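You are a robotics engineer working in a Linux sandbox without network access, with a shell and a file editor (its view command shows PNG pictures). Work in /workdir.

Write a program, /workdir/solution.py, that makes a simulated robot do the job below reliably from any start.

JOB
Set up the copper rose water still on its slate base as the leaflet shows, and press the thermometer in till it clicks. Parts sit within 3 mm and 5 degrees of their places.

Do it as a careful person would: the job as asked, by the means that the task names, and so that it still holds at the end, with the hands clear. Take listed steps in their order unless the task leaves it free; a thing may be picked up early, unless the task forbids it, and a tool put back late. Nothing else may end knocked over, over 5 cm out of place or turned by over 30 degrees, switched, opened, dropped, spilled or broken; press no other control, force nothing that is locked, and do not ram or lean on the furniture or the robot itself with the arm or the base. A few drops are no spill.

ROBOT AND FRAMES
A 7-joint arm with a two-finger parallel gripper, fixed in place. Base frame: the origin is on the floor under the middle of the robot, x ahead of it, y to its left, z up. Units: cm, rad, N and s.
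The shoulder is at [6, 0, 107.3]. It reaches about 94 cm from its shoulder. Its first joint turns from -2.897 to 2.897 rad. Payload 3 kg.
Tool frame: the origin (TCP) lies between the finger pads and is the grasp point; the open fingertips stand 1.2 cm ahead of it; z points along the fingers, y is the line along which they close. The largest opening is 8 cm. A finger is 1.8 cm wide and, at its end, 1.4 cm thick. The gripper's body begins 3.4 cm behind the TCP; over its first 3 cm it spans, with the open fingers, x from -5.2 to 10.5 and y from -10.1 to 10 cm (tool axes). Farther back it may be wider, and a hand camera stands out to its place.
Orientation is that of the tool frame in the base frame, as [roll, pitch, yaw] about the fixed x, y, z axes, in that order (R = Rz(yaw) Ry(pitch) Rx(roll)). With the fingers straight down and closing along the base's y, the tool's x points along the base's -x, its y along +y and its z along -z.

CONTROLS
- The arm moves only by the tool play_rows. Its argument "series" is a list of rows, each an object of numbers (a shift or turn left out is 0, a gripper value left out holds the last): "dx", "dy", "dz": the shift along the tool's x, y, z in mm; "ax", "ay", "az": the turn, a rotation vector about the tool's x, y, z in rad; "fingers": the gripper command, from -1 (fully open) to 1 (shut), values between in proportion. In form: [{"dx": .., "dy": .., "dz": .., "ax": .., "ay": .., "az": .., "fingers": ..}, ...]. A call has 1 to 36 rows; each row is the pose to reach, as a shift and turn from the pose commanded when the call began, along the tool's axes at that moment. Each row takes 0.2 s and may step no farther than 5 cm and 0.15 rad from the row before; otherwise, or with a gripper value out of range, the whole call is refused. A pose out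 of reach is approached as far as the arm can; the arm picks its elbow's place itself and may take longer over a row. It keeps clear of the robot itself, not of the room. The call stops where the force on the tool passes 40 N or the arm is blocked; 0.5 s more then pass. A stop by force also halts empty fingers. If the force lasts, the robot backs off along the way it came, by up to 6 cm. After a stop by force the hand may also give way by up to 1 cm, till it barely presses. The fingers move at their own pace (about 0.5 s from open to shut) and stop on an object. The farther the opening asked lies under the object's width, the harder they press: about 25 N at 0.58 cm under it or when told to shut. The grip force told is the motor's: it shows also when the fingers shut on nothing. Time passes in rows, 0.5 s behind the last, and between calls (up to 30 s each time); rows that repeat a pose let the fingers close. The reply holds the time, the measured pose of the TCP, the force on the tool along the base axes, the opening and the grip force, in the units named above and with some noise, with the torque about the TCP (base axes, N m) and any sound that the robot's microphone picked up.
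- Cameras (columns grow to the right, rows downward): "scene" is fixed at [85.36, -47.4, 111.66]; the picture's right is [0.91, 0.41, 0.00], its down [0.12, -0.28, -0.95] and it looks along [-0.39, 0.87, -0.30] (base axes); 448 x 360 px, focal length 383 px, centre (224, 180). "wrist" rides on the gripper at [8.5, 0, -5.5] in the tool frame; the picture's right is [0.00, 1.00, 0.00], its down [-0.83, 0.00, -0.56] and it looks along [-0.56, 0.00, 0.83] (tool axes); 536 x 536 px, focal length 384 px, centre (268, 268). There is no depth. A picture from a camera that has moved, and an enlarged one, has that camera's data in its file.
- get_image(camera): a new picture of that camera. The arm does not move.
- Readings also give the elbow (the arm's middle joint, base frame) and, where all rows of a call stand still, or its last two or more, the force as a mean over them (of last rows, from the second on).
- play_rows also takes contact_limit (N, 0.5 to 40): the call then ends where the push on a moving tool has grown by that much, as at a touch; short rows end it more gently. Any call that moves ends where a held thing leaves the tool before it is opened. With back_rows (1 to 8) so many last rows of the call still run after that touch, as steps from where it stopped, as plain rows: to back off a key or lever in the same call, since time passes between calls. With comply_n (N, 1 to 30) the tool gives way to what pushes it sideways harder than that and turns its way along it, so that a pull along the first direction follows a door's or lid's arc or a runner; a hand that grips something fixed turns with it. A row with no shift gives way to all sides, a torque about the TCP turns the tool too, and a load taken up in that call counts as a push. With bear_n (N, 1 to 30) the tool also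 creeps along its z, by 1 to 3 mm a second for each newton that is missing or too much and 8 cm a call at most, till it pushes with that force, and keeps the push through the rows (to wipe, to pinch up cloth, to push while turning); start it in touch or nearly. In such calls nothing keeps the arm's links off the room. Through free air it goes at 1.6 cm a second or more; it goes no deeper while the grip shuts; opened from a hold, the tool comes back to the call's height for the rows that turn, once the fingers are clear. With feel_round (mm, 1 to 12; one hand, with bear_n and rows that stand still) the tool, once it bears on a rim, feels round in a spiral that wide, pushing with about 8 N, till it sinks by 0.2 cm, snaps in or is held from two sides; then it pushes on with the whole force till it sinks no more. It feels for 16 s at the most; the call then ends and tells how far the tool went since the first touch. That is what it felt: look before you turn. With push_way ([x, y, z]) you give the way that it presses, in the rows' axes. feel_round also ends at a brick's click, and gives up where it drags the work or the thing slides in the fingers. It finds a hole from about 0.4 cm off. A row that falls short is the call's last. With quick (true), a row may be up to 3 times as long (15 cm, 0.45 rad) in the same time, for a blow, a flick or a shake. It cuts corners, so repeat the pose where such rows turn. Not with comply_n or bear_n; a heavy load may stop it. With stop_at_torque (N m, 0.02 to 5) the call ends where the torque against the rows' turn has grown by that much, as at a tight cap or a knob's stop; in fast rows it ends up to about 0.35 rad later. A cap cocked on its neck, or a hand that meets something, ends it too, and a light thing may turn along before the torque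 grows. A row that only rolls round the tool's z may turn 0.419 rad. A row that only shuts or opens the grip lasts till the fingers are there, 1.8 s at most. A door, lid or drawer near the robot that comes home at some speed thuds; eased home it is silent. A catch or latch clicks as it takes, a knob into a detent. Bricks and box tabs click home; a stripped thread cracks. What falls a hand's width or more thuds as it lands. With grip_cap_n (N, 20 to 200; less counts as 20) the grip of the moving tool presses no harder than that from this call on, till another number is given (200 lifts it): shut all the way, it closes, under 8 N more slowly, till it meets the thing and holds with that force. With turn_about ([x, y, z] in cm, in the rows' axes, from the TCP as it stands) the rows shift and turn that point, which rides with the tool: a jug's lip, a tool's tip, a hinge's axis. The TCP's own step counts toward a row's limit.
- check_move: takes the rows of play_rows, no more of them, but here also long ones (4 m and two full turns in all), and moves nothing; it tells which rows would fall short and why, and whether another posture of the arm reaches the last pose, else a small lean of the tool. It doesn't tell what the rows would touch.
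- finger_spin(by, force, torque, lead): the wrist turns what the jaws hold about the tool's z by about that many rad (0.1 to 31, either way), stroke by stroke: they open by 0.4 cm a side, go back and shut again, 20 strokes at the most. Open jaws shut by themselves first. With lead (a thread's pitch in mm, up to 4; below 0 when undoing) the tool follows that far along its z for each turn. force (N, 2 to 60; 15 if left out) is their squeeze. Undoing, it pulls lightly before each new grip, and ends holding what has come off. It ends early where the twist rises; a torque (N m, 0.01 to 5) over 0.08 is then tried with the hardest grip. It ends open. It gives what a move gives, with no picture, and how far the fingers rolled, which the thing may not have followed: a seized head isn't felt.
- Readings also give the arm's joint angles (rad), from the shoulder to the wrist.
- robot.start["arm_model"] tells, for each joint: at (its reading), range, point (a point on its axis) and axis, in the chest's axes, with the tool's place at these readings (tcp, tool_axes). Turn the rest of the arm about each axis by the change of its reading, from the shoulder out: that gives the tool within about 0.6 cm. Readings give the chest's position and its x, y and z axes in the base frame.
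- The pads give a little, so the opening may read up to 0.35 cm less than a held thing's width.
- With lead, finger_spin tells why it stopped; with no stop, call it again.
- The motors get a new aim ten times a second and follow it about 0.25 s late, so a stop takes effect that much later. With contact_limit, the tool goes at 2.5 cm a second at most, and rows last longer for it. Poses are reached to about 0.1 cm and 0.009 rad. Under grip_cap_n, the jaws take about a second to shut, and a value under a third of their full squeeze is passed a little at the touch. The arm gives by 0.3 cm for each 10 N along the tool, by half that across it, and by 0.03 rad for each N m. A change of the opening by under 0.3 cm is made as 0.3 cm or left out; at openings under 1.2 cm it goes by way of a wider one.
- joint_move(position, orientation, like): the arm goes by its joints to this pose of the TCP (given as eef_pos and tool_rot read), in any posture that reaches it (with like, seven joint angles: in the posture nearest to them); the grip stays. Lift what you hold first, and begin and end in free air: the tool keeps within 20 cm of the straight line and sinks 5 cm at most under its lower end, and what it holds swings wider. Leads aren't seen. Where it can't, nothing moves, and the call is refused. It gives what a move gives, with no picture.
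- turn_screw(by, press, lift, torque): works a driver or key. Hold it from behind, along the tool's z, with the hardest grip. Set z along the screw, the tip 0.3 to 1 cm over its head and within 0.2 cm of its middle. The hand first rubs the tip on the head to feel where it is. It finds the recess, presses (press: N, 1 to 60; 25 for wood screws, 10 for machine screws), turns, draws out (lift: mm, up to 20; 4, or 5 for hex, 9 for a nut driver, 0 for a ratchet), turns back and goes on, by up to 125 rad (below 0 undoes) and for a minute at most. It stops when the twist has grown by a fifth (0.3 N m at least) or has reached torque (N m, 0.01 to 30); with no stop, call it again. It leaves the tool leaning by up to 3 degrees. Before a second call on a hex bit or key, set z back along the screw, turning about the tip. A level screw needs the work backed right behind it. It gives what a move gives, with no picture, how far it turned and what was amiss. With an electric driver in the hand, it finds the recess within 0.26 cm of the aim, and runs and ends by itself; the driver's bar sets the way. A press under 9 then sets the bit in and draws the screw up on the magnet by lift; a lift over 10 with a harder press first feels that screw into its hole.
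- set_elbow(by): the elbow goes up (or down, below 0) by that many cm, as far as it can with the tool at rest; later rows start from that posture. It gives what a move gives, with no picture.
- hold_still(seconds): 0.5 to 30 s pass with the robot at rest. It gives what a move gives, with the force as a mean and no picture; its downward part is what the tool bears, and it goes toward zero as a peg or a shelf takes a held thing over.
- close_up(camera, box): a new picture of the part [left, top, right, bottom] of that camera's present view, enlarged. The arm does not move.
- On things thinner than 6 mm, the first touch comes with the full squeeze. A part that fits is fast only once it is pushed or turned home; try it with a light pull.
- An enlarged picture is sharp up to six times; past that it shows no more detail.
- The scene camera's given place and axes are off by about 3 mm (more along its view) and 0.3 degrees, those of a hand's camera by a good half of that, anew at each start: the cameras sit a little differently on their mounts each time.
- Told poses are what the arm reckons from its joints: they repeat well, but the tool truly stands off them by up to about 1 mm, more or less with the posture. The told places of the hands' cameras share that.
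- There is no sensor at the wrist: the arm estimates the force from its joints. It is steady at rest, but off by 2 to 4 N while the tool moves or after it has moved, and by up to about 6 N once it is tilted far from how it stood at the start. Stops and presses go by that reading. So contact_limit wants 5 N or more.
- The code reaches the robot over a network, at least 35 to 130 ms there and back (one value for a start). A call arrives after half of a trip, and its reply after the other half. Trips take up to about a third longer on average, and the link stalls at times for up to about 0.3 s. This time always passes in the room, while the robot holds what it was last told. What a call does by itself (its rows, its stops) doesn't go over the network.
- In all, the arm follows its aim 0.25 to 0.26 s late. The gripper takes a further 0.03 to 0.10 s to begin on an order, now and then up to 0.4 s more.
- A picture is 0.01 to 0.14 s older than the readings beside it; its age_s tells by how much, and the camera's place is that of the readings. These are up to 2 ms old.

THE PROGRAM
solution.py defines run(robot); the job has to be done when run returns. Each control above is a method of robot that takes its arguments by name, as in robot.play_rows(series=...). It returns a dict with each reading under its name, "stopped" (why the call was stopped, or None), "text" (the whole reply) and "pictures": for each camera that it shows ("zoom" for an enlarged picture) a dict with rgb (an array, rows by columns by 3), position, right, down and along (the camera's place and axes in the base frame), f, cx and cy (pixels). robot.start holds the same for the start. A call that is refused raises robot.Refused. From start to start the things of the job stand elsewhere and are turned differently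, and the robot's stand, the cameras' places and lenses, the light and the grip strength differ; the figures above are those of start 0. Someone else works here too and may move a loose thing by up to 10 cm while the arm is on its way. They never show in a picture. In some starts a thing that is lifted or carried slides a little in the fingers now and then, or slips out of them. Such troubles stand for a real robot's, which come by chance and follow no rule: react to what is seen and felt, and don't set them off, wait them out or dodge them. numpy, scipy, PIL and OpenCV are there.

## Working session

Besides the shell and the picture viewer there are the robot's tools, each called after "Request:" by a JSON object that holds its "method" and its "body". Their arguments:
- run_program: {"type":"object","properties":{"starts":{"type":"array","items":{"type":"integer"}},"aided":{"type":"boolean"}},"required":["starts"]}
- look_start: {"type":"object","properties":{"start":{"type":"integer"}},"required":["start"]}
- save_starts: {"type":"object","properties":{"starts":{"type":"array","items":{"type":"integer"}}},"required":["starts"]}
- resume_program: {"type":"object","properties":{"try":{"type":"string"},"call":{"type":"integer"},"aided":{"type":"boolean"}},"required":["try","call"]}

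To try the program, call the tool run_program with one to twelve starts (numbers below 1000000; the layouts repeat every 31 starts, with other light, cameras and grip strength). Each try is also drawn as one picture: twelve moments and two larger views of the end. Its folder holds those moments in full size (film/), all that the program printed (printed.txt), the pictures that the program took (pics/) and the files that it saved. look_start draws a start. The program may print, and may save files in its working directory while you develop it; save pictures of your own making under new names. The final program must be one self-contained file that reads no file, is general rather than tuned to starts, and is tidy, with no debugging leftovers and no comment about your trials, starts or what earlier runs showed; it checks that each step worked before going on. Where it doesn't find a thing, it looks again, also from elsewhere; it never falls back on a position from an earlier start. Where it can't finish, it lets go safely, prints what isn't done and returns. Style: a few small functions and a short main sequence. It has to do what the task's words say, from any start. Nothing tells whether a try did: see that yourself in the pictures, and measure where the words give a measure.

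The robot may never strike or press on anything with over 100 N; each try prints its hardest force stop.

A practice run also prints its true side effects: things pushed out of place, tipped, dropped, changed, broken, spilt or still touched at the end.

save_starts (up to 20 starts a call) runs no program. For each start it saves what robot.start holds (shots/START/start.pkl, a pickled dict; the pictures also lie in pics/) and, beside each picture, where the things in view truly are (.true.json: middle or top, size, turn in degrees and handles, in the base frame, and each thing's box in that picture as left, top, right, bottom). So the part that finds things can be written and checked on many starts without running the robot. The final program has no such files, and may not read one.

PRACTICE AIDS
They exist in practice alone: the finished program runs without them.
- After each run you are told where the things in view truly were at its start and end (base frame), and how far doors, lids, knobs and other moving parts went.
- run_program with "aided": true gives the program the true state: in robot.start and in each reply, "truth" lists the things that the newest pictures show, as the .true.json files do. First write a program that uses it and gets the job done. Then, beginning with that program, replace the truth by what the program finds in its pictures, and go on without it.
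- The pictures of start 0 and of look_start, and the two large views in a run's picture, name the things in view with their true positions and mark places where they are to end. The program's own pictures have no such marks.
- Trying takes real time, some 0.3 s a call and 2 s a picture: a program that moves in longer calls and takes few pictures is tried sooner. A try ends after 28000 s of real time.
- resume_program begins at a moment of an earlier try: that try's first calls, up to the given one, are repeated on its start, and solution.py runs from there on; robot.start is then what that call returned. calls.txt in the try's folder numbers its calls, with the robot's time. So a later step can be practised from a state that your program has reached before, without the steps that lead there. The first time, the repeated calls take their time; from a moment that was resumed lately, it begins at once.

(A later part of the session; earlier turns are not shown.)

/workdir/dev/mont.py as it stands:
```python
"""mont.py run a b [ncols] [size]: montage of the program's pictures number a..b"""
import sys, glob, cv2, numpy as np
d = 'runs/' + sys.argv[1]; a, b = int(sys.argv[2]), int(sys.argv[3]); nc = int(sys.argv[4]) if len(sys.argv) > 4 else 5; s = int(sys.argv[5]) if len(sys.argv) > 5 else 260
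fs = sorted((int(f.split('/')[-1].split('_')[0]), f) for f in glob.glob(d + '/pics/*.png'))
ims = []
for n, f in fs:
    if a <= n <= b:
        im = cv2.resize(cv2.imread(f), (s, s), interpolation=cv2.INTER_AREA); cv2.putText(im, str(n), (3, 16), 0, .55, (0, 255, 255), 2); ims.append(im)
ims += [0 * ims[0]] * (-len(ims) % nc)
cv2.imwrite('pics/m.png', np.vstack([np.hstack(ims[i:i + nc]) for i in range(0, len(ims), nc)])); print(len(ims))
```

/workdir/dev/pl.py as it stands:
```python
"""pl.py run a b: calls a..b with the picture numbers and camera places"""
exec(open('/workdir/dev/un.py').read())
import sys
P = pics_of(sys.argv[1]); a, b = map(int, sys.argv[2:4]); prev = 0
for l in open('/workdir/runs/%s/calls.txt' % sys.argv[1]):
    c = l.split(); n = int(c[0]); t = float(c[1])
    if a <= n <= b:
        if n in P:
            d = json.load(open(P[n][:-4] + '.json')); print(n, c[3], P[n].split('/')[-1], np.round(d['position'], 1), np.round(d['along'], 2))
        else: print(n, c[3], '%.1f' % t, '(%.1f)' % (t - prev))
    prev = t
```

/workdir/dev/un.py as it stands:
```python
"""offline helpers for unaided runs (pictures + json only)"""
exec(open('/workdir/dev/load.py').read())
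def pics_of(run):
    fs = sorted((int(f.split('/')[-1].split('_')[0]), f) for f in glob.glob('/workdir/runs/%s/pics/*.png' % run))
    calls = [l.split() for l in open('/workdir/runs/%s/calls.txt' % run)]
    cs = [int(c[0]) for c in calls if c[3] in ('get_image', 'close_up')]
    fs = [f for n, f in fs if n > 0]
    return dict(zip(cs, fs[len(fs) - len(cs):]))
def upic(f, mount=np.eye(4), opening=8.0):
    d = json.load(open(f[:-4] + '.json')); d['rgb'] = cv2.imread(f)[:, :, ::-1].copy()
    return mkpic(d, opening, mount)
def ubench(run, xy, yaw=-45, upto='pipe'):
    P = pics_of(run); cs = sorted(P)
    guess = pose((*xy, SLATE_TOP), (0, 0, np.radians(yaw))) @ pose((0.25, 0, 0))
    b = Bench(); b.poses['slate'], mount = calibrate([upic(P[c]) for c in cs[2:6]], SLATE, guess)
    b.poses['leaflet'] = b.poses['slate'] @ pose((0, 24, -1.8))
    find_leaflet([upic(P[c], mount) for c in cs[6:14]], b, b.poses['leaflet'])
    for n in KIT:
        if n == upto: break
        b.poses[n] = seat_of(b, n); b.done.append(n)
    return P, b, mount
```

Request:
{"method": "run_program", "body": {"starts": [252,253,254,255,256,257,258,259,260,261,262,263]}}

```text
start 252: the program ran to its end; ended at 614 s after 323 calls; force stops 0; side effects: none; picture: runs/055_start252/film.png
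truly, at the start (base frame, cm): spirit burner middle [0.4, 61.4, 75.6], turned -120.0 degrees; wick holder middle [21.5, 40.3, 77.7], turned 0.0 degrees; stove ring middle [3.2, 49.8, 77.3], turned 105.0 degrees; copper boiler middle [0.7, 80.7, 77.8], turned -56.0 degrees; sieve plate middle [20.8, 33.0, 74.9], turned -142.0 degrees; copper column middle [-20.4, 53.1, 77.1], turned -54.0 degrees; petal basket middle [1.9, 36.1, 76.8], turned -26.0 degrees; copper helmet middle [-9.8, 45.4, 77.1], turned 24.0 degrees; rose water bottle middle [44.7, 34.6, 77.4], turned -67.0 degrees; steel funnel middle [27.0, 40.3, 77.5], turned 0.0 degrees; tripod middle [51.4, 61.8, 80.2], turned 126.0 degrees; cooler pot middle [46.3, 44.0, 77.9], turned -89.0 degrees; cooling coil middle [57.2, 36.0, 79.7], turned -20.0 degrees; cooler lid middle [65.9, 62.5, 75.1], turned 135.0 degrees; swan neck pipe middle [26.0, 46.3, 78.5], turned 0.0 degrees; dial thermometer middle [63.0, 42.9, 75.3], turned -21.0 degrees
truly, at the end (base frame, cm): stove ring middle [18.5, 56.8, 79.1], turned 90.0 degrees; copper boiler middle [18.5, 56.8, 85.4], turned 168.0 degrees; copper column middle [18.6, 56.8, 91.3], turned -100.0 degrees; copper helmet middle [18.5, 56.9, 96.5], turned -8.0 degrees; rose water bottle middle [34.1, 56.8, 79.2], turned -81.0 degrees; steel funnel middle [34.0, 56.8, 83.1], turned -16.0 degrees; tripod middle [34.4, 56.6, 82.0], turned -120.0 degrees; cooler pot middle [34.0, 56.8, 91.1], turned -134.0 degrees; cooling coil middle [34.0, 56.8, 91.9], turned 10.0 degrees; cooler lid middle [34.0, 56.8, 95.5], turned -14.0 degrees; swan neck pipe middle [26.3, 56.8, 100.2], turned 0.0 degrees; dial thermometer middle [26.3, 56.8, 104.4], turned 9.0 degrees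; slate base middle [26.0, 56.8, 75.5], turned 0.0 degrees

start 253: the program ran to its end; ended at 651 s after 342 calls; force stops 0; side effects: none; picture: runs/055_start253/film.png
truly, at the start (base frame, cm): spirit burner middle [21.7, 47.7, 75.6], turned 169.0 degrees; wick holder middle [33.1, 38.1, 77.7], turned -45.0 degrees; stove ring middle [29.2, 59.6, 77.3], turned -45.0 degrees; copper boiler middle [35.4, 71.5, 77.8], turned 126.0 degrees; sieve plate middle [26.2, 40.4, 74.9], turned 148.0 degrees; copper column middle [10.9, 78.0, 77.1], turned -7.0 degrees; petal basket middle [8.1, 60.1, 76.8], turned 31.0 degrees; copper helmet middle [19.4, 65.6, 77.1], turned 36.0 degrees; rose water bottle middle [54.7, 13.6, 77.4], turned 61.0 degrees; steel funnel middle [50.8, 28.6, 75.3], turned -156.0 degrees; tripod middle [77.1, 40.6, 80.2], turned -82.0 degrees; cooler pot middle [60.6, 25.5, 77.9], turned -161.0 degrees; cooling coil middle [57.2, 58.9, 79.7], turned 9.0 degrees; cooler lid middle [79.7, 18.3, 75.1], turned -21.0 degrees; swan neck pipe middle [40.5, 39.1, 78.5], turned -45.0 degrees; dial thermometer middle [63.8, 11.6, 75.3], turned 140.0 degrees
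truly, at the end (base frame, cm): stove ring middle [42.6, 51.9, 79.1], turned -61.0 degrees; copper boiler middle [42.6, 51.9, 85.4], turned 111.0 degrees; copper column middle [42.7, 51.9, 91.3], turned -37.0 degrees; copper helmet middle [42.7, 51.9, 96.5], turned 21.0 degrees; rose water bottle middle [53.6, 41.0, 79.2], turned 119.0 degrees; steel funnel middle [53.7, 41.0, 83.1], turned 10.0 degrees; tripod middle [53.9, 41.3, 82.0], turned -45.0 degrees; cooler pot middle [53.6, 40.9, 91.1], turned -147.0 degrees; cooling coil middle [53.7, 41.0, 91.9], turned 9.0 degrees; cooler lid middle [53.7, 41.0, 95.5], turned 11.0 degrees; swan neck pipe middle [48.2, 46.4, 100.2], turned -45.0 degrees; dial thermometer middle [48.2, 46.4, 104.4], turned -145.0 degrees; slate base middle [47.9, 46.5, 75.5], turned -45.0 degrees

start 254: the program ran to its end; ended at 647 s after 342 calls; force stops 0; side effects: none; picture: runs/055_start254/film.png
truly, at the start (base frame, cm): spirit burner middle [19.1, 58.3, 75.6], turned -106.0 degrees; wick holder middle [22.5, 34.5, 77.7], turned -45.0 degrees; stove ring middle [7.1, 51.7, 77.3], turned -115.0 degrees; copper boiler middle [24.3, 73.9, 77.8], turned -87.0 degrees; sieve plate middle [18.4, 46.9, 74.9], turned 48.0 degrees; copper column middle [-4.6, 64.9, 77.1], turned 41.0 degrees; petal basket middle [13.6, 41.9, 76.8], turned -136.0 degrees; copper helmet middle [9.5, 79.2, 77.1], turned -45.0 degrees; rose water bottle middle [67.7, 12.4, 77.4], turned -145.0 degrees; steel funnel middle [46.6, 51.1, 76.0], turned -13.0 degrees; tripod middle [57.6, 2.0, 80.2], turned 146.0 degrees; cooler pot middle [59.0, 31.1, 77.9], turned 134.0 degrees; cooling coil middle [47.9, 8.5, 79.7], turned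 124.0 degrees; cooler lid middle [50.8, 23.7, 75.1], turned 116.0 degrees; swan neck pipe middle [29.9, 35.6, 78.5], turned -45.0 degrees; dial thermometer middle [67.7, 26.8, 75.3], turned 178.0 degrees
truly, at the end (base frame, cm): stove ring middle [32.0, 48.2, 79.1], turned -129.0 degrees; copper boiler middle [32.0, 48.3, 85.4], turned -100.0 degrees; copper column middle [32.0, 48.3, 91.3], turned 11.0 degrees; copper helmet middle [32.0, 48.3, 96.5], turned -75.0 degrees; rose water bottle middle [43.0, 37.4, 79.2], turned -145.0 degrees; steel funnel middle [42.9, 37.4, 83.1], turned -43.0 degrees; tripod middle [43.1, 36.9, 82.0], turned -165.0 degrees; cooler pot middle [43.0, 37.4, 91.1], turned -179.0 degrees; cooling coil middle [43.0, 37.4, 91.9], turned 155.0 degrees; cooler lid middle [43.0, 37.4, 95.5], turned 103.0 degrees; swan neck pipe middle [37.5, 42.8, 100.2], turned -45.0 degrees; dial thermometer middle [37.5, 42.8, 104.4], turned -147.0 degrees; slate base middle [37.3, 43.0, 75.5], turned -45.0 degrees
boiler: it is not where it was

start 255: the program ran to its end; ended at 699 s after 360 calls; force stops 0; side effects: none; picture: runs/055_start255/film.png
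truly, at the start (base frame, cm): spirit burner middle [38.1, 20.5, 75.6], turned -86.0 degrees; wick holder middle [40.3, -1.5, 77.7], turned -90.0 degrees; stove ring middle [49.4, 17.8, 77.3], turned -5.0 degrees; copper boiler middle [76.3, 26.1, 77.8], turned 84.0 degrees; sieve plate middle [42.0, 39.5, 74.9], turned -142.0 degrees; copper column middle [56.3, 28.9, 77.1], turned -59.0 degrees; petal basket middle [41.5, 8.4, 76.8], turned 103.0 degrees; copper helmet middle [61.3, 18.1, 77.1], turned -64.0 degrees; rose water bottle middle [38.5, -44.1, 77.4], turned -27.0 degrees; steel funnel middle [40.3, -7.0, 77.5], turned -90.0 degrees; tripod middle [68.0, -29.3, 80.2], turned 166.0 degrees; cooler pot middle [54.7, -25.9, 77.9], turned -2.0 degrees; cooling coil middle [39.9, -29.6, 79.7], turned 49.0 degrees; cooler lid middle [54.1, -42.1, 75.1], turned -154.0 degrees; swan neck pipe middle [46.3, -6.0, 78.5], turned -90.0 degrees; dial thermometer middle [34.3, -13.8, 75.3], turned -81.0 degrees
truly, at the end (base frame, cm): stove ring middle [56.9, 1.4, 79.1], turned -21.0 degrees; copper boiler middle [56.9, 1.4, 85.4], turned 99.0 degrees; copper column middle [56.9, 1.4, 91.3], turned -90.0 degrees; copper helmet middle [56.9, 1.5, 96.5], turned -79.0 degrees; rose water bottle middle [56.8, -13.9, 79.2], turned 49.0 degrees; steel funnel middle [56.8, -14.0, 83.1], turned -111.0 degrees; tripod middle [57.3, -14.0, 82.0], turned -90.0 degrees; cooler pot middle [56.9, -14.0, 91.1], turned -48.0 degrees; cooling coil middle [57.0, -14.0, 91.9], turned 79.0 degrees; cooler lid middle [57.0, -14.0, 95.5], turned -118.0 degrees; swan neck pipe middle [56.9, -6.3, 100.2], turned -90.0 degrees; dial thermometer middle [56.9, -6.3, 104.4], turned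 -76.0 degrees; slate base middle [56.8, -6.0, 75.5], turned -90.0 degrees
petal basket: it slipped out of the fingers

start 256: the program ran to its end; ended at 641 s after 337 calls; force stops 0; side effects: none; picture: runs/055_start256/film.png
truly, at the start (base frame, cm): spirit burner middle [19.0, 32.9, 75.6], turned -41.0 degrees; wick holder middle [29.5, 27.4, 77.7], turned -45.0 degrees; stove ring middle [27.5, 51.1, 77.3], turned -43.0 degrees; copper boiler middle [34.5, 61.3, 77.8], turned -122.0 degrees; sieve plate middle [15.7, 59.2, 74.9], turned 137.0 degrees; copper column middle [8.2, 67.4, 77.1], turned 28.0 degrees; petal basket middle [14.4, 43.0, 76.8], turned -66.0 degrees; copper helmet middle [20.1, 77.3, 77.1], turned -13.0 degrees; rose water bottle middle [58.3, 42.8, 77.4], turned -113.0 degrees; steel funnel middle [33.4, 23.6, 77.5], turned -45.0 degrees; tripod middle [74.4, 33.3, 80.2], turned 22.0 degrees; cooler pot middle [49.0, 7.8, 77.9], turned 170.0 degrees; cooling coil middle [60.9, 20.5, 79.7], turned -152.0 degrees; cooler lid middle [62.7, -2.9, 75.1], turned -16.0 degrees; swan neck pipe middle [37.0, 28.5, 78.5], turned -45.0 degrees; dial thermometer middle [78.4, 16.4, 75.3], turned 155.0 degrees
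truly, at the end (base frame, cm): stove ring middle [39.1, 41.2, 79.1], turned -58.0 degrees; copper boiler middle [39.2, 41.3, 85.4], turned -138.0 degrees; copper column middle [39.2, 41.3, 91.3], turned -2.0 degrees; copper helmet middle [39.3, 41.3, 96.5], turned -47.0 degrees; rose water bottle middle [50.1, 30.3, 79.2], turned -82.0 degrees; steel funnel middle [50.1, 30.3, 83.1], turned 14.0 degrees; tripod middle [49.6, 30.4, 82.0], turned 75.0 degrees; cooler pot middle [50.1, 30.2, 91.1], turned -131.0 degrees; cooling coil middle [50.1, 30.2, 91.9], turned -106.0 degrees; cooler lid middle [50.1, 30.2, 95.5], turned 37.0 degrees; swan neck pipe middle [44.7, 35.7, 100.2], turned -46.0 degrees; dial thermometer middle [44.7, 35.7, 104.4], turned -176.0 degrees; slate base middle [44.4, 35.9, 75.5], turned -45.0 degrees

start 257: the program ran to its end; ended at 949 s after 479 calls; force stops 0; side effects: none; picture: runs/055_start257/film.png
truly, at the start (base frame, cm): spirit burner middle [51.9, -7.3, 75.6], turned 145.0 degrees; wick holder middle [41.6, -22.5, 77.7], turned -135.0 degrees; stove ring middle [85.9, -35.4, 77.3], turned 119.0 degrees; copper boiler middle [73.4, -29.4, 77.8], turned 131.0 degrees; sieve plate middle [54.4, -16.5, 74.9], turned -52.0 degrees; copper column middle [65.5, -15.4, 77.1], turned -29.0 degrees; petal basket middle [67.9, 0.5, 76.8], turned 160.0 degrees; copper helmet middle [82.8, -4.5, 77.1], turned -128.0 degrees; rose water bottle middle [32.5, -37.5, 77.4], turned 112.0 degrees; steel funnel middle [33.3, -22.3, 76.0], turned 81.0 degrees; tripod middle [41.8, -62.3, 80.2], turned 174.0 degrees; cooler pot middle [29.9, -54.0, 77.9], turned 1.0 degrees; cooling coil middle [66.9, -42.0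, 79.7], turned 22.0 degrees; cooler lid middle [12.1, -60.7, 75.1], turned 85.0 degrees; swan neck pipe middle [42.6, -29.9, 78.5], turned -135.0 degrees; dial thermometer middle [26.0, -33.1, 75.3], turned 99.0 degrees
truly, at the end (base frame, cm): stove ring middle [55.5, -32.1, 79.1], turned 0.0 degrees; copper boiler middle [55.5, -32.2, 85.4], turned 133.0 degrees; copper column middle [55.5, -32.2, 91.3], turned -43.0 degrees; copper helmet middle [55.5, -32.1, 96.5], turned -156.0 degrees; rose water bottle middle [44.4, -42.9, 79.2], turned 141.0 degrees; steel funnel middle [44.4, -42.9, 83.1], turned 98.0 degrees; tripod middle [44.8, -43.3, 82.0], turned -135.0 degrees; cooler pot middle [44.5, -43.1, 91.1], turned 0.0 degrees; cooling coil middle [44.5, -43.0, 91.9], turned -8.0 degrees; cooler lid middle [44.5, -43.0, 95.5], turned 135.0 degrees; swan neck pipe middle [50.0, -37.5, 100.2], turned -135.0 degrees; dial thermometer middle [50.0, -37.5, 104.4], turned 100.0 degrees; slate base middle [50.1, -37.3, 75.5], turned -135.0 degrees
petal basket: it slipped out of the fingers
swan neck pipe: it does not sit in its place
swan neck pipe: it can't be set down as it is held

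start 258: the program ran to its end; ended at 630 s after 347 calls; force stops 0; side effects: none; picture: runs/055_start258/film.png
truly, at the start (base frame, cm): spirit burner middle [15.2, 50.9, 75.6], turned 49.0 degrees; wick holder middle [29.6, 34.5, 77.7], turned -45.0 degrees; stove ring middle [25.4, 54.7, 77.3], turned -56.0 degrees; copper boiler middle [34.8, 66.1, 77.8], turned -85.0 degrees; sieve plate middle [20.3, 42.5, 74.9], turned 14.0 degrees; copper column middle [11.3, 73.2, 77.1], turned -176.0 degrees; petal basket middle [14.2, 60.2, 76.8], turned 34.0 degrees; copper helmet middle [23.7, 77.0, 77.1], turned -82.0 degrees; rose water bottle middle [71.3, 6.2, 77.4], turned -4.0 degrees; steel funnel middle [60.5, 43.1, 76.0], turned 102.0 degrees; tripod middle [68.2, 35.5, 80.2], turned -150.0 degrees; cooler pot middle [62.6, 20.0, 77.9], turned -82.0 degrees; cooling coil middle [49.6, 14.1, 79.7], turned -48.0 degrees; cooler lid middle [84.1, 30.3, 75.1], turned 92.0 degrees; swan neck pipe middle [37.0, 35.6, 78.5], turned -45.0 degrees; dial thermometer middle [36.0, 22.3, 75.3], turned 135.0 degrees
truly, at the end (base frame, cm): stove ring middle [39.1, 48.4, 79.1], turned -71.0 degrees; copper boiler middle [39.1, 48.3, 85.4], turned -101.0 degrees; copper column middle [39.1, 48.4, 91.3], turned 154.0 degrees; copper helmet middle [39.1, 48.4, 96.5], turned -97.0 degrees; rose water bottle middle [50.0, 37.4, 79.2], turned 58.0 degrees; steel funnel middle [50.0, 37.3, 83.1], turned 176.0 degrees; tripod middle [50.1, 36.9, 82.0], turned -165.0 degrees; cooler pot middle [50.1, 37.4, 91.1], turned -21.0 degrees; cooling coil middle [50.1, 37.4, 91.9], turned -18.0 degrees; cooler lid middle [50.1, 37.4, 95.5], turned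 -28.0 degrees; swan neck pipe middle [44.6, 42.9, 100.2], turned -45.0 degrees; dial thermometer middle [44.6, 42.9, 104.4], turned 149.0 degrees; slate base middle [44.4, 43.0, 75.5], turned -45.0 degrees
spirit burner: it is not where it was

start 259: the program ran to its end; ended at 772 s after 399 calls; force stops 0; side effects: none; picture: runs/055_start259/film.png
truly, at the start (base frame, cm): spirit burner middle [37.7, 66.9, 75.6], turned 140.0 degrees; wick holder middle [26.0, 38.1, 77.7], turned -45.0 degrees; stove ring middle [27.8, 71.0, 77.3], turned -138.0 degrees; copper boiler middle [32.7, 82.7, 77.8], turned -129.0 degrees; sieve plate middle [17.7, 48.3, 74.9], turned 76.0 degrees; copper column middle [20.6, 79.3, 77.1], turned -19.0 degrees; petal basket middle [6.0, 59.3, 76.8], turned -160.0 degrees; copper helmet middle [17.1, 65.7, 77.1], turned -158.0 degrees; rose water bottle middle [60.6, 8.7, 77.4], turned 32.0 degrees; steel funnel middle [51.9, 55.6, 76.0], turned 37.0 degrees; tripod middle [73.9, 26.8, 80.2], turned -76.0 degrees; cooler pot middle [55.2, 26.3, 77.9], turned -53.0 degrees; cooling coil middle [39.6, 26.7, 79.7], turned -48.0 degrees; cooler lid middle [46.8, 18.2, 75.1], turned -31.0 degrees; swan neck pipe middle [33.4, 39.1, 78.5], turned -45.0 degrees; dial thermometer middle [58.1, 17.1, 75.3], turned 80.0 degrees
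truly, at the end (base frame, cm): stove ring middle [35.6, 51.9, 79.1], turned -139.0 degrees; copper boiler middle [35.5, 51.8, 85.4], turned 80.0 degrees; copper column middle [35.6, 51.9, 91.3], turned -125.0 degrees; copper helmet middle [35.6, 51.9, 96.5], turned 171.0 degrees; rose water bottle middle [46.4, 40.8, 79.2], turned -92.0 degrees; steel funnel middle [46.5, 40.8, 83.1], turned 110.0 degrees; tripod middle [46.8, 41.2, 82.0], turned -45.0 degrees; cooler pot middle [46.5, 40.9, 91.1], turned -97.0 degrees; cooling coil middle [46.5, 40.9, 91.9], turned -33.0 degrees; cooler lid middle [46.5, 40.9, 95.5], turned 28.0 degrees; swan neck pipe middle [41.1, 46.4, 100.2], turned -45.0 degrees; dial thermometer middle [41.1, 46.4, 104.4], turned 110.0 degrees; slate base middle [40.9, 46.5, 75.5], turned -45.0 degrees
sieve plate: it slipped out of the fingers
helmet: the fingers did not close on it
bottle: it slipped out of the fingers

start 260: the program ran to its end; ended at 719 s after 372 calls; force stops 0; side effects: none; picture: runs/055_start260/film.png
truly, at the start (base frame, cm): spirit burner middle [17.4, 38.2, 75.6], turned 90.0 degrees; wick holder middle [29.6, 27.4, 77.7], turned -45.0 degrees; stove ring middle [23.5, 47.8, 77.3], turned -44.0 degrees; copper boiler middle [33.4, 60.0, 77.8], turned -133.0 degrees; sieve plate middle [22.6, 30.2, 74.9], turned 22.0 degrees; copper column middle [18.5, 76.2, 77.1], turned -179.0 degrees; petal basket middle [6.8, 48.0, 76.8], turned 166.0 degrees; copper helmet middle [13.2, 56.8, 77.1], turned 72.0 degrees; rose water bottle middle [51.7, -1.1, 77.4], turned 106.0 degrees; steel funnel middle [37.8, 11.6, 76.0], turned 24.0 degrees; tripod middle [69.6, 22.5, 80.2],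 turned 138.0 degrees; cooler pot middle [58.0, 14.0, 77.9], turned -18.0 degrees; cooling coil middle [44.3, 17.7, 79.7], turned 39.0 degrees; cooler lid middle [78.9, 13.0, 75.1], turned -123.0 degrees; swan neck pipe middle [37.0, 28.5, 78.5], turned -45.0 degrees; dial thermometer middle [60.0, -0.3, 75.3], turned 18.0 degrees
truly, at the end (base frame, cm): stove ring middle [39.1, 41.3, 79.1], turned -60.0 degrees; copper boiler middle [39.2, 41.3, 85.4], turned -149.0 degrees; copper column middle [39.2, 41.3, 91.3], turned 148.0 degrees; copper helmet middle [39.2, 41.3, 96.5], turned 47.0 degrees; rose water bottle middle [50.1, 30.3, 79.2], turned -179.0 degrees; steel funnel middle [50.2, 30.3, 83.1], turned 24.0 degrees; tripod middle [50.2, 29.8, 82.0], turned -165.0 degrees; cooler pot middle [50.2, 30.3, 91.1], turned 72.0 degrees; cooling coil middle [50.2, 30.3, 91.9], turned 54.0 degrees; cooler lid middle [50.2, 30.3, 95.5], turned -88.0 degrees; swan neck pipe middle [44.7, 35.8, 100.2], turned -45.0 degrees; dial thermometer middle [44.7, 35.8, 104.4], turned 68.0 degrees; slate base middle [44.4, 35.9, 75.5], turned -45.0 degrees
column: it slipped out of the fingers
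column: it is not where it was

start 261: the program ran to its end; ended at 848 s after 390 calls; force stops 0; side effects: none; picture: runs/055_start261/film.png
truly, at the start (base frame, cm): spirit burner middle [12.2, 69.7, 75.6], turned -165.0 degrees; wick holder middle [26.0, 38.1, 77.7], turned -45.0 degrees; stove ring middle [20.7, 59.3, 77.3], turned -33.0 degrees; copper boiler middle [29.3, 69.9, 77.8], turned -159.0 degrees; sieve plate middle [14.0, 49.8, 74.9], turned 38.0 degrees; copper column middle [21.9, 83.0, 77.1], turned 101.0 degrees; petal basket middle [1.2, 76.8, 76.8], turned -3.0 degrees; copper helmet middle [3.1, 63.7, 77.1], turned 6.0 degrees; rose water bottle middle [41.6, 27.6, 77.4], turned 124.0 degrees; steel funnel middle [20.9, 46.1, 76.0], turned 125.0 degrees; tripod middle [67.9, 41.1, 80.2], turned 77.0 degrees; cooler pot middle [56.9, 28.4, 77.9], turned 60.0 degrees; cooling coil middle [57.7, 14.4, 79.7], turned 102.0 degrees; cooler lid middle [74.3, 24.6, 75.1], turned 126.0 degrees; swan neck pipe middle [33.4, 39.1, 78.5], turned -45.0 degrees; dial thermometer middle [45.0, 18.5, 75.3], turned -11.0 degrees
truly, at the end (base frame, cm): stove ring middle [35.5, 51.8, 79.1], turned -48.0 degrees; copper boiler middle [35.5, 51.8, 85.4], turned -173.0 degrees; copper column middle [35.5, 51.9, 91.3], turned -49.0 degrees; copper helmet middle [35.5, 51.9, 96.5], turned -23.0 degrees; rose water bottle middle [46.6, 40.9, 79.2], turned 153.0 degrees; steel funnel middle [23.7, 44.3, 75.3], turned 162.0 degrees; tripod middle [67.9, 41.1, 80.2], turned 77.0 degrees; cooler pot middle [56.9, 28.4, 77.9], turned 60.0 degrees; cooling coil middle [57.7, 14.4, 79.7], turned 102.0 degrees; cooler lid middle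 [74.3, 24.6, 75.1], turned 126.0 degrees; swan neck pipe middle [33.4, 39.1, 78.5], turned -45.0 degrees; dial thermometer middle [45.0, 18.5, 75.3], turned -11.0 degrees; slate base middle [40.9, 46.5, 75.5], turned -45.0 degrees; leaflet middle [64.9, 70.8, 87.3], turned -41.0 degrees
funnel: it slipped out of the fingers
funnel: there is no way to grip it
funnel: there is no way to grip it
funnel: there is no way to grip it
funnel: there is no way to grip it
funnel: there is no way to grip it
funnel: there is no way to grip it
Stopped: the funnel could not be fitted. Not fitted: funnel, tripod, cooler pot, cooling coil, cooler lid, swan neck pipe, thermometer

start 262: the program ran to its end; ended at 676 s after 348 calls; force stops 0; side effects: none; picture: runs/055_start262/film.png
truly, at the start (base frame, cm): spirit burner middle [7.9, 60.3, 75.6], turned -48.0 degrees; wick holder middle [22.5, 48.7, 77.7], turned -45.0 degrees; stove ring middle [20.4, 69.5, 77.3], turned -42.0 degrees; copper boiler middle [28.5, 78.7, 77.8], turned -40.0 degrees; sieve plate middle [14.0, 56.0, 74.9], turned -155.0 degrees; copper column middle [9.9, 82.2, 77.1], turned -103.0 degrees; petal basket middle [7.2, 71.4, 76.8], turned -29.0 degrees; copper helmet middle [-2.2, 77.7, 77.1], turned -54.0 degrees; rose water bottle middle [41.0, 34.7, 77.4], turned 165.0 degrees; steel funnel middle [24.7, 38.2, 76.0], turned -67.0 degrees; tripod middle [69.4, 50.1, 80.2], turned 161.0 degrees; cooler pot middle [52.2, 36.4, 77.9], turned -43.0 degrees; cooling coil middle [44.6, 27.8, 79.7], turned -48.0 degrees; cooler lid middle [63.9, 28.0, 75.1], turned -64.0 degrees; swan neck pipe middle [29.9, 49.7, 78.5], turned -45.0 degrees; dial thermometer middle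 [48.1, 16.1, 75.3], turned 165.0 degrees
truly, at the end (base frame, cm): stove ring middle [31.9, 62.5, 79.1], turned -41.0 degrees; copper boiler middle [31.9, 62.5, 85.4], turned -159.0 degrees; copper column middle [32.0, 62.5, 91.3], turned 107.0 degrees; copper helmet middle [31.9, 62.6, 96.5], turned -81.0 degrees; rose water bottle middle [42.9, 51.6, 79.2], turned 179.0 degrees; steel funnel middle [42.9, 51.5, 83.1], turned -53.0 degrees; tripod middle [43.1, 51.1, 82.0], turned -165.0 degrees; cooler pot middle [43.0, 51.6, 91.1], turned 46.0 degrees; cooling coil middle [43.0, 51.7, 91.9], turned -33.0 degrees; cooler lid middle [43.0, 51.7, 95.5], turned -32.0 degrees; swan neck pipe middle [37.4, 57.1, 100.2], turned -45.0 degrees; dial thermometer middle [37.4, 57.1, 104.4], turned -151.0 degrees; slate base middle [37.3, 57.2, 75.5], turned -45.0 degrees
spirit burner: it is not where it was

start 263: the program ran to its end; ended at 614 s after 320 calls; force stops 0; side effects: none; picture: runs/055_start263/film.png
truly, at the start (base frame, cm): spirit burner middle [38.1, 63.0, 75.6], turned 98.0 degrees; wick holder middle [40.2, 31.0, 77.7], turned -45.0 degrees; stove ring middle [19.0, 66.0, 77.3], turned 152.0 degrees; copper boiler middle [64.4, 51.9, 77.8], turned -62.0 degrees; sieve plate middle [53.7, 60.4, 74.9], turned -124.0 degrees; copper column middle [46.4, 75.0, 77.1], turned -171.0 degrees; petal basket middle [32.0, 46.2, 76.8], turned 69.0 degrees; copper helmet middle [28.3, 58.3, 77.1], turned -113.0 degrees; rose water bottle middle [66.5, 19.6, 77.4], turned 8.0 degrees; steel funnel middle [17.6, 46.0, 76.0], turned 99.0 degrees; tripod middle [73.0, 26.1, 80.2], turned -42.0 degrees; cooler pot middle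 [59.3, 7.9, 77.9], turned 117.0 degrees; cooling coil middle [71.4, 42.9, 79.7], turned 132.0 degrees; cooler lid middle [75.5, 9.0, 75.1], turned -80.0 degrees; swan neck pipe middle [47.6, 32.0, 78.5], turned -45.0 degrees; dial thermometer middle [87.2, 26.7, 75.3], turned 145.0 degrees
truly, at the end (base frame, cm): stove ring middle [49.7, 44.7, 79.1], turned 122.0 degrees; copper boiler middle [49.7, 44.8, 85.4], turned -76.0 degrees; copper column middle [49.7, 44.8, 91.3], turned 41.0 degrees; copper helmet middle [49.7, 44.8, 96.5], turned -132.0 degrees; rose water bottle middle [60.8, 33.8, 79.2], turned 99.0 degrees; steel funnel middle [60.7, 33.8, 83.1], turned 101.0 degrees; tripod middle [61.0, 34.1, 82.0], turned -45.0 degrees; cooler pot middle [60.7, 33.8, 91.1], turned 177.0 degrees; cooling coil middle [60.7, 33.8, 91.9], turned 105.0 degrees; cooler lid middle [60.7, 33.8, 95.5], turned -51.0 degrees; swan neck pipe middle [55.2, 39.3, 100.2], turned -45.0 degrees; dial thermometer middle [55.2, 39.3, 104.4], turned 160.0 degrees; slate base middle [55.0, 39.5, 75.5], turned -45.0 degrees
```

```bash
cd /workdir; python3 dev/pl.py 055_start261 205 262 | grep -v play_rows; python3 dev/mont.py 055_start261 250 296 5 256
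```

```text
205 get_image 238_wrist.png [ 24.3  45.6 112.2] [ 0.13  0.07 -0.99]
207 get_image 241_wrist.png [ 25.6  45.1 112.2] [-0.04  0.14 -0.99]
209 get_image 243_wrist.png [ 12.3  45.2 101. ] [ 0.56  0.04 -0.83]
211 get_image 245_wrist.png [ 22.6  37.5 102.6] [ 0.13  0.41 -0.9 ]
213 get_image 247_wrist.png [ 21.6  33.7 101. ] [ 0.16  0.54 -0.83]
215 get_image 249_wrist.png [ 29.2  43.1 103.8] [-0.23  0.18 -0.96]
217 get_image 252_wrist.png [ 32.9  47.1 126.2] [ 0.14  0.26 -0.96]
219 get_image 254_wrist.png [ 46.   40.2 108.9] [ 0.1   0.1  -0.99]
221 get_image 256_wrist.png [ 23.3  43.4 109.4] [ 0.06  0.14 -0.99]
225 get_image 261_wrist.png [ 22.7  43.8 112.2] [ 0.13  0.07 -0.99]
227 get_image 263_wrist.png [ 24.   43.3 112.2] [-0.05  0.14 -0.99]
229 get_image 265_wrist.png [ 37.3  59.9 101. ] [ 0.56 -0.1  -0.82]
231 get_image 267_wrist.png [ 45.4  49.8 102.6] [ 0.23  0.37 -0.9 ]
233 get_image 269_wrist.png [ 43.2  46.4 101. ] [ 0.3   0.48 -0.83]
235 get_image 271_wrist.png [ 58.   47.1 101. ] [-0.34  0.45 -0.83]
237 get_image 274_wrist.png [ 10.8  43.  101. ] [ 0.56  0.06 -0.83]
239 get_image 276_wrist.png [ 22.3  39.4 103.6] [ 0.08  0.28 -0.96]
241 get_image 278_wrist.png [ 20.1  31.8 101. ] [ 0.15  0.54 -0.83]
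243 get_image 280_wrist.png [ 35.4  35.3 104.5] [-0.45  0.34 -0.83]
245 get_image 282_wrist.png [ 32.8  47.3 126.1] [ 0.15  0.25 -0.96]
247 get_image 284_wrist.png [ 46.   40.2 108.9] [ 0.1   0.11 -0.99]
249 get_image 286_wrist.png [ 23.3  43.5 109.4] [ 0.06  0.14 -0.99]
253 get_image 291_wrist.png [ 22.8  43.8 112.2] [ 0.13  0.07 -0.99]
255 get_image 293_wrist.png [ 24.   43.3 112.2] [-0.05  0.14 -0.99]
257 get_image 295_wrist.png [ 37.2  59.8 101. ] [ 0.55 -0.1  -0.83]
259 get_image 297_wrist.png [ 45.2  49.7 102.7] [ 0.23  0.37 -0.9 ]
261 get_image 299_wrist.png [ 43.2  46.4 101. ] [ 0.29  0.48 -0.83]
20
```

View /workdir/pics/m.png

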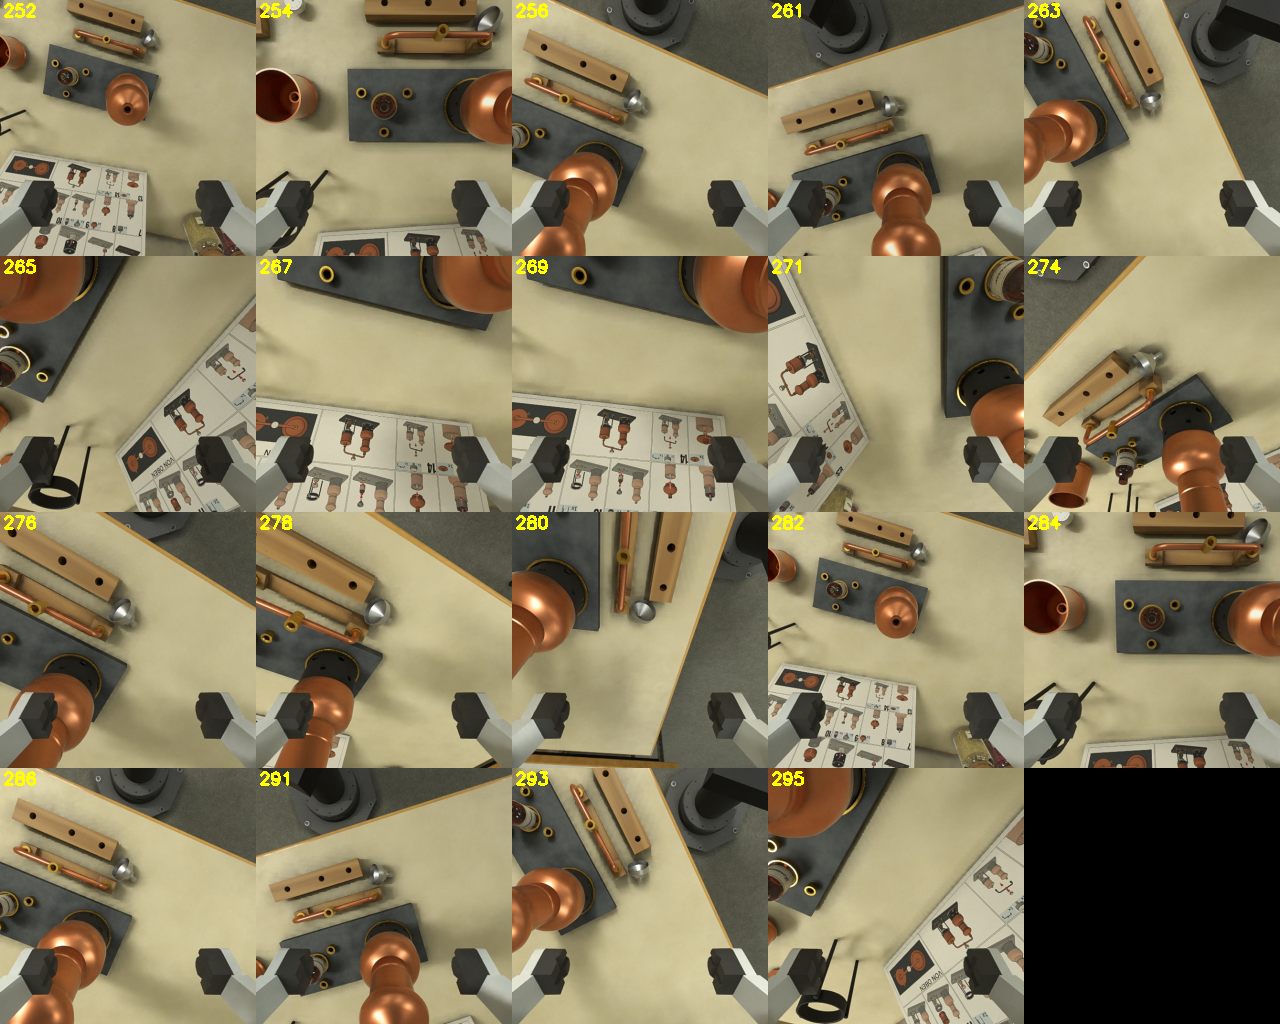

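```bash
cd /workdir && cat dev/mc.py; cat dev/tb.py; python3 dev/pl.py 055_start257 330 460 | grep -v play_rows
```

```text
"""mc.py k n names... : planner on displaced / tumbled parts"""
exec(open('/workdir/dev/tb.py').read())
def case(s, name, lean, seed=0):
    rng = np.random.default_rng([s, list(KIT).index(name), int(lean * 100), seed]); b = layout(s)
    if name not in b.poses: return
    p0 = b.poses[name][:3, 3]; upto(b, name); gaps = b.gauge(name, table=-np.inf)
    for _ in range(200):
        a, r = rng.uniform(0, 2 * np.pi), rng.uniform(3, 10)
        f = resting(name, pose(turn=(0, 0, rng.uniform(0, 6.3))) @ pose(turn=(0, lean, 0)), np.r_[p0[:2] + r * np.array([np.cos(a), np.sin(a)]), TABLE])
        pts = apply(f, SKINS[name][::5]); loc = apply(inv(b.poses['slate']), pts)
        if gaps(np.insert(pts, 3, 0, 1)).min() > 0.45 and loc[:, 1].min() > -25.5 and (apply(inv(b.poses['leaflet']), pts)[:, 1].max() < 0 or np.abs(apply(inv(b.poses['leaflet']), pts)[:, 0]).min() > 21.5):
            b.poses[name] = f; return b
def set_aside(hand, b, name, grip, seats):
    c, seat = best_seat(name, seats, grip, b.gauge(name)); out.append('%s->%.0f(h%.1f t%.0f)' % (name, np.degrees(lean_of(seat)), grip.hold.height, 180 - np.degrees(lean_of(grip.part))))
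    if lean_of(seat) > 0.01 and lean_of(seat) < 3:
        lean = settle(name, seat) if name not in TURNS else 1.59 if name == 'pipe' else 0 if lean_of(seat) < 1 else 1.44
        seat = resting(name, tipped(seat, lean), np.r_[apply(seat, middle_of(SHAPES[name]))[:2], TABLE])
    b.poses[name] = seat
if __name__ == '__main__':
  i = 0
  for s in range(31):
    for a in sys.argv[3:]:
        name, lean = a.split(':'); i += 1
        if (i + s) % int(sys.argv[2]) != int(sys.argv[1]): continue
        b = case(s, name, np.radians(float(lean))); t = time.time()
        if b: print(s, a, apply(inv(b.poses['slate']), apply(b.poses[name], middle_of(SHAPES[name])))[:2].round(1), solve(b, name), '%.0fs' % (time.time() - t), flush=True)
"""benches from the truth text of run replies"""
exec(open('/workdir/dev/p4.py').read().split("F, poses, mount")[0])
import json
TITLES = dict(zip(['spirit burner', 'wick holder', 'stove ring', 'copper boiler', 'sieve plate', 'copper column', 'petal basket', 'copper helmet', 'rose water bottle', 'steel funnel', 'tripod', 'cooler pot', 'cooling coil', 'cooler lid', 'swan neck pipe', 'dial thermometer'], KIT))
def layout(s):
    T = {t['name']: t for f in sorted(glob.glob('/workdir/shots/%d/pics/*.true.json' % (s % 31))) for t in json.load(open(f))['things']}
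    t = T['swan neck pipe']; S = pose((*t['centre'][:2], SLATE_TOP), (0, 0, np.radians(t['yaw']))) @ pose((0.27, 10.47, 0))
    b = Bench(); b.poses = dict(slate=S, leaflet=S @ pose((0, 21, -1.8)))
    for k, t in T.items():
        if k in TITLES: b.poses[TITLES[k]] = pose((*t['centre'][:2], t['foot_top_z'][0]), (0, 0, np.radians(t['yaw'])))
    return b
def upto(b, name):
    for n in KIT:
        if n == name: break
        b.poses[n] = seat_of(b, n); b.done.append(n)
    return b
def why(name, frame, grip, gaps):
    tool, hand = frame @ inv(grip.part), hand_balls(jaws(grip.hold))
    if tool[2, 2] > -0.35: return 'flat'
    for d in (0, 1.5, 3.5, 6, 9):
        balls = robot_balls(backed(frame, grip, d), hand)
        if balls is None: return 'reach%g' % d
        room = gaps(balls) / np.minimum(1.5 * balls[:, 3], 3)
        own = SURFACES[name].query(apply(inv(frame), balls[:, :3]), distance_upper_bound=3)[0] - balls[:, 3]
        if room.min() < 0.1: k = room.argmin(); return 'room%.2f%s' % (room.min(), apply(inv(tool), balls[k, :3]).round(1).tolist())
        if own.min() < 0.1: k = own.argmin(); return 'own%.2f%s' % (own.min(), apply(inv(tool), balls[k, :3]).round(1).tolist())
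    return 'ok'
332 close_up 373_zoom.png [ 44.4 -30.1 112.4] [ 0.33 -0.44 -0.83]
337 close_up 378_zoom.png [ 44.3 -29.6 117.1] [ 0.3  -0.42 -0.86]
341 get_image 382_wrist.png [ 49.6 -36.3 112.1] [ 0.03 -0.14 -0.99]
343 get_image 385_wrist.png [ 43.  -37.3 111.6] [ 0.29  0.   -0.96]
345 get_image 387_wrist.png [ 52.8 -24.8 123.4] [-0.13 -0.55 -0.83]
347 get_image 389_wrist.png [ 49.1 -37.  126.5] [ 0.12 -0.08 -0.99]
349 get_image 391_wrist.png [ 39.1 -30.  123.4] [ 0.46 -0.32 -0.83]
351 get_image 393_wrist.png [ 39.1 -44.7 123.4] [ 0.46  0.32 -0.83]
353 get_image 395_wrist.png [ 51.1 -31.8 107.6] [-0.07 -0.28 -0.96]
355 get_image 397_wrist.png [ 49.  -36.8 112.2] [ 0.12 -0.08 -0.99]
357 get_image 399_wrist.png [ 33.5 -26.   96. ] [ 0.64 -0.45 -0.63]
359 get_image 401_wrist.png [ 41.1 -43.1 106.5] [ 0.36  0.24 -0.9 ]
361 get_image 404_wrist.png [ 50.8 -29.  126.1] [ 0.24 -0.16 -0.96]
363 get_image 406_wrist.png [ 43.8 -42.2 125.4] [ 0.1  -0.11 -0.99]
365 get_image 408_wrist.png [ 55.  -36.  110.5] [ 0.11 -0.09 -0.99]
368 joint_move 716.4 (1.3)
369 joint_move 717.6 (1.2)
370 close_up 413_zoom.png [ 66.1 -48.4  85.4] [-0.5   0.63 -0.59]
376 close_up 419_zoom.png [ 66.2 -48.2  88. ] [-0.52  0.59 -0.62]
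383 set_elbow 742.9 (1.7)
384 get_image 428_wrist.png [ 55.6 -35.2 112.2] [ 0.03 -0.14 -0.99]
386 get_image 430_wrist.png [ 54.8 -36.3 112.2] [ 0.15  0.02 -0.99]
388 get_image 432_wrist.png [ 53.  -24.8 123.4] [-0.14 -0.55 -0.83]
390 get_image 434_wrist.png [ 49.2 -36.9 126.6] [ 0.12 -0.08 -0.99]
392 get_image 436_wrist.png [ 39.2 -30.  123.4] [ 0.46 -0.32 -0.83]
394 get_image 438_wrist.png [ 39.  -44.6 123.3] [ 0.46  0.32 -0.83]
396 get_image 441_wrist.png [ 58.5 -19.7 108.2] [-0.09 -0.55 -0.83]
398 get_image 443_wrist.png [ 55.1 -35.7 108.2] [ 0.13 -0.07 -0.99]
400 get_image 445_wrist.png [ 41.4 -27.8 108.2] [ 0.49 -0.28 -0.83]
402 get_image 447_wrist.png [ 44.3 -45.4 104.6] [ 0.44  0.35 -0.83]
404 get_image 449_wrist.png [ 50.9 -29.  126.2] [ 0.24 -0.16 -0.96]
406 get_image 451_wrist.png [ 43.7 -42.3 125.3] [ 0.1  -0.11 -0.99]
408 get_image 453_wrist.png [ 52.3 -36.4 109.4] [ 0.23 -0.18 -0.96]
410 close_up 455_zoom.png [ 63.7 -33.4  90.3] [ 0.02 -0.13 -0.99]
416 close_up 461_zoom.png [ 64.1 -33.6  92.5] [-0.   -0.11 -0.99]
419 close_up 465_zoom.png [ 53.1 -13.9  87.7] [ 0.09  0.23 -0.97]
425 get_image 471_wrist.png [ 62.2  -9.8 112.3] [ 0.09 -0.11 -0.99]
427 get_image 473_wrist.png [ 61.8 -11.1 112.3] [ 0.13  0.07 -0.99]
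429 get_image 475_wrist.png [ 59.2   1.9 101. ] [ 0.16 -0.54 -0.83]
431 get_image 477_wrist.png [ 62.  -10.5 104.1] [ 0.15 -0.01 -0.99]
433 get_image 479_wrist.png [ 49.8  -9.4 101. ] [ 0.56 -0.05 -0.83]
435 get_image 481_wrist.png [ 57.2 -22.2 101. ] [ 0.24  0.51 -0.83]
437 get_image 483_wrist.png [ 62.  -10.4 108.8] [ 0.14 -0.02 -0.99]
439 close_up 486_zoom.png [63.8 -8.5 91.8] [-0.09 -0.24 -0.97]
445 close_up 492_zoom.png [63.5 -8.4 94. ] [-0.08 -0.26 -0.96]
447 close_up 494_zoom.png [ 57.8 -45.5 106.7] [-0.67  0.69 -0.27]
452 close_up 499_zoom.png [ 57.8 -45.4 109. ] [-0.68  0.68 -0.27]
455 get_image 502_wrist.png [ 25.5 -32.  109.7] [ 0.07 -0.13 -0.99]
457 close_up 504_zoom.png [ 18.5 -28.7  87.7] [ 0.49 -0.27 -0.83]
```

```bash
cd /workdir && python3 dev/pl.py 055_start257 315 341; python3 dev/mont.py 055_start257 355 430 7 183
```

```text
315 play_rows 607.3 (2.1)
316 close_up 356_zoom.png [ 36.5 -39.5 108.1] [ 0.51 -0.23 -0.83]
317 play_rows 609.7 (2.3)
318 get_image 358_wrist.png [ 41.8 -29.1 113.1] [ 0.12 -0.09 -0.99]
319 play_rows 614.5 (4.7)
320 close_up 360_zoom.png [ 37.7 -22.8  93.9] [ 0.33 -0.45 -0.83]
321 play_rows 616.1 (1.5)
322 play_rows 618.1 (2.0)
323 play_rows 619.2 (1.1)
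324 play_rows 621.2 (2.0)
325 play_rows 622.6 (1.4)
326 close_up 367_zoom.png [ 37.6 -22.9  95.9] [ 0.32 -0.45 -0.83]
327 play_rows 626.6 (3.8)
328 close_up 369_zoom.png [ 44.5 -30.1 113.8] [ 0.33 -0.45 -0.83]
329 play_rows 629.4 (2.6)
330 play_rows 631.9 (2.5)
331 play_rows 633.4 (1.5)
332 close_up 373_zoom.png [ 44.4 -30.1 112.4] [ 0.33 -0.44 -0.83]
333 play_rows 635.7 (2.2)
334 play_rows 638.9 (3.2)
335 play_rows 640.8 (1.9)
336 play_rows 642.8 (2.0)
337 close_up 378_zoom.png [ 44.3 -29.6 117.1] [ 0.3  -0.42 -0.86]
338 play_rows 644.1 (1.2)
339 play_rows 646.1 (2.0)
340 play_rows 650.4 (4.3)
341 get_image 382_wrist.png [ 49.6 -36.3 112.1] [ 0.03 -0.14 -0.99]
28
```

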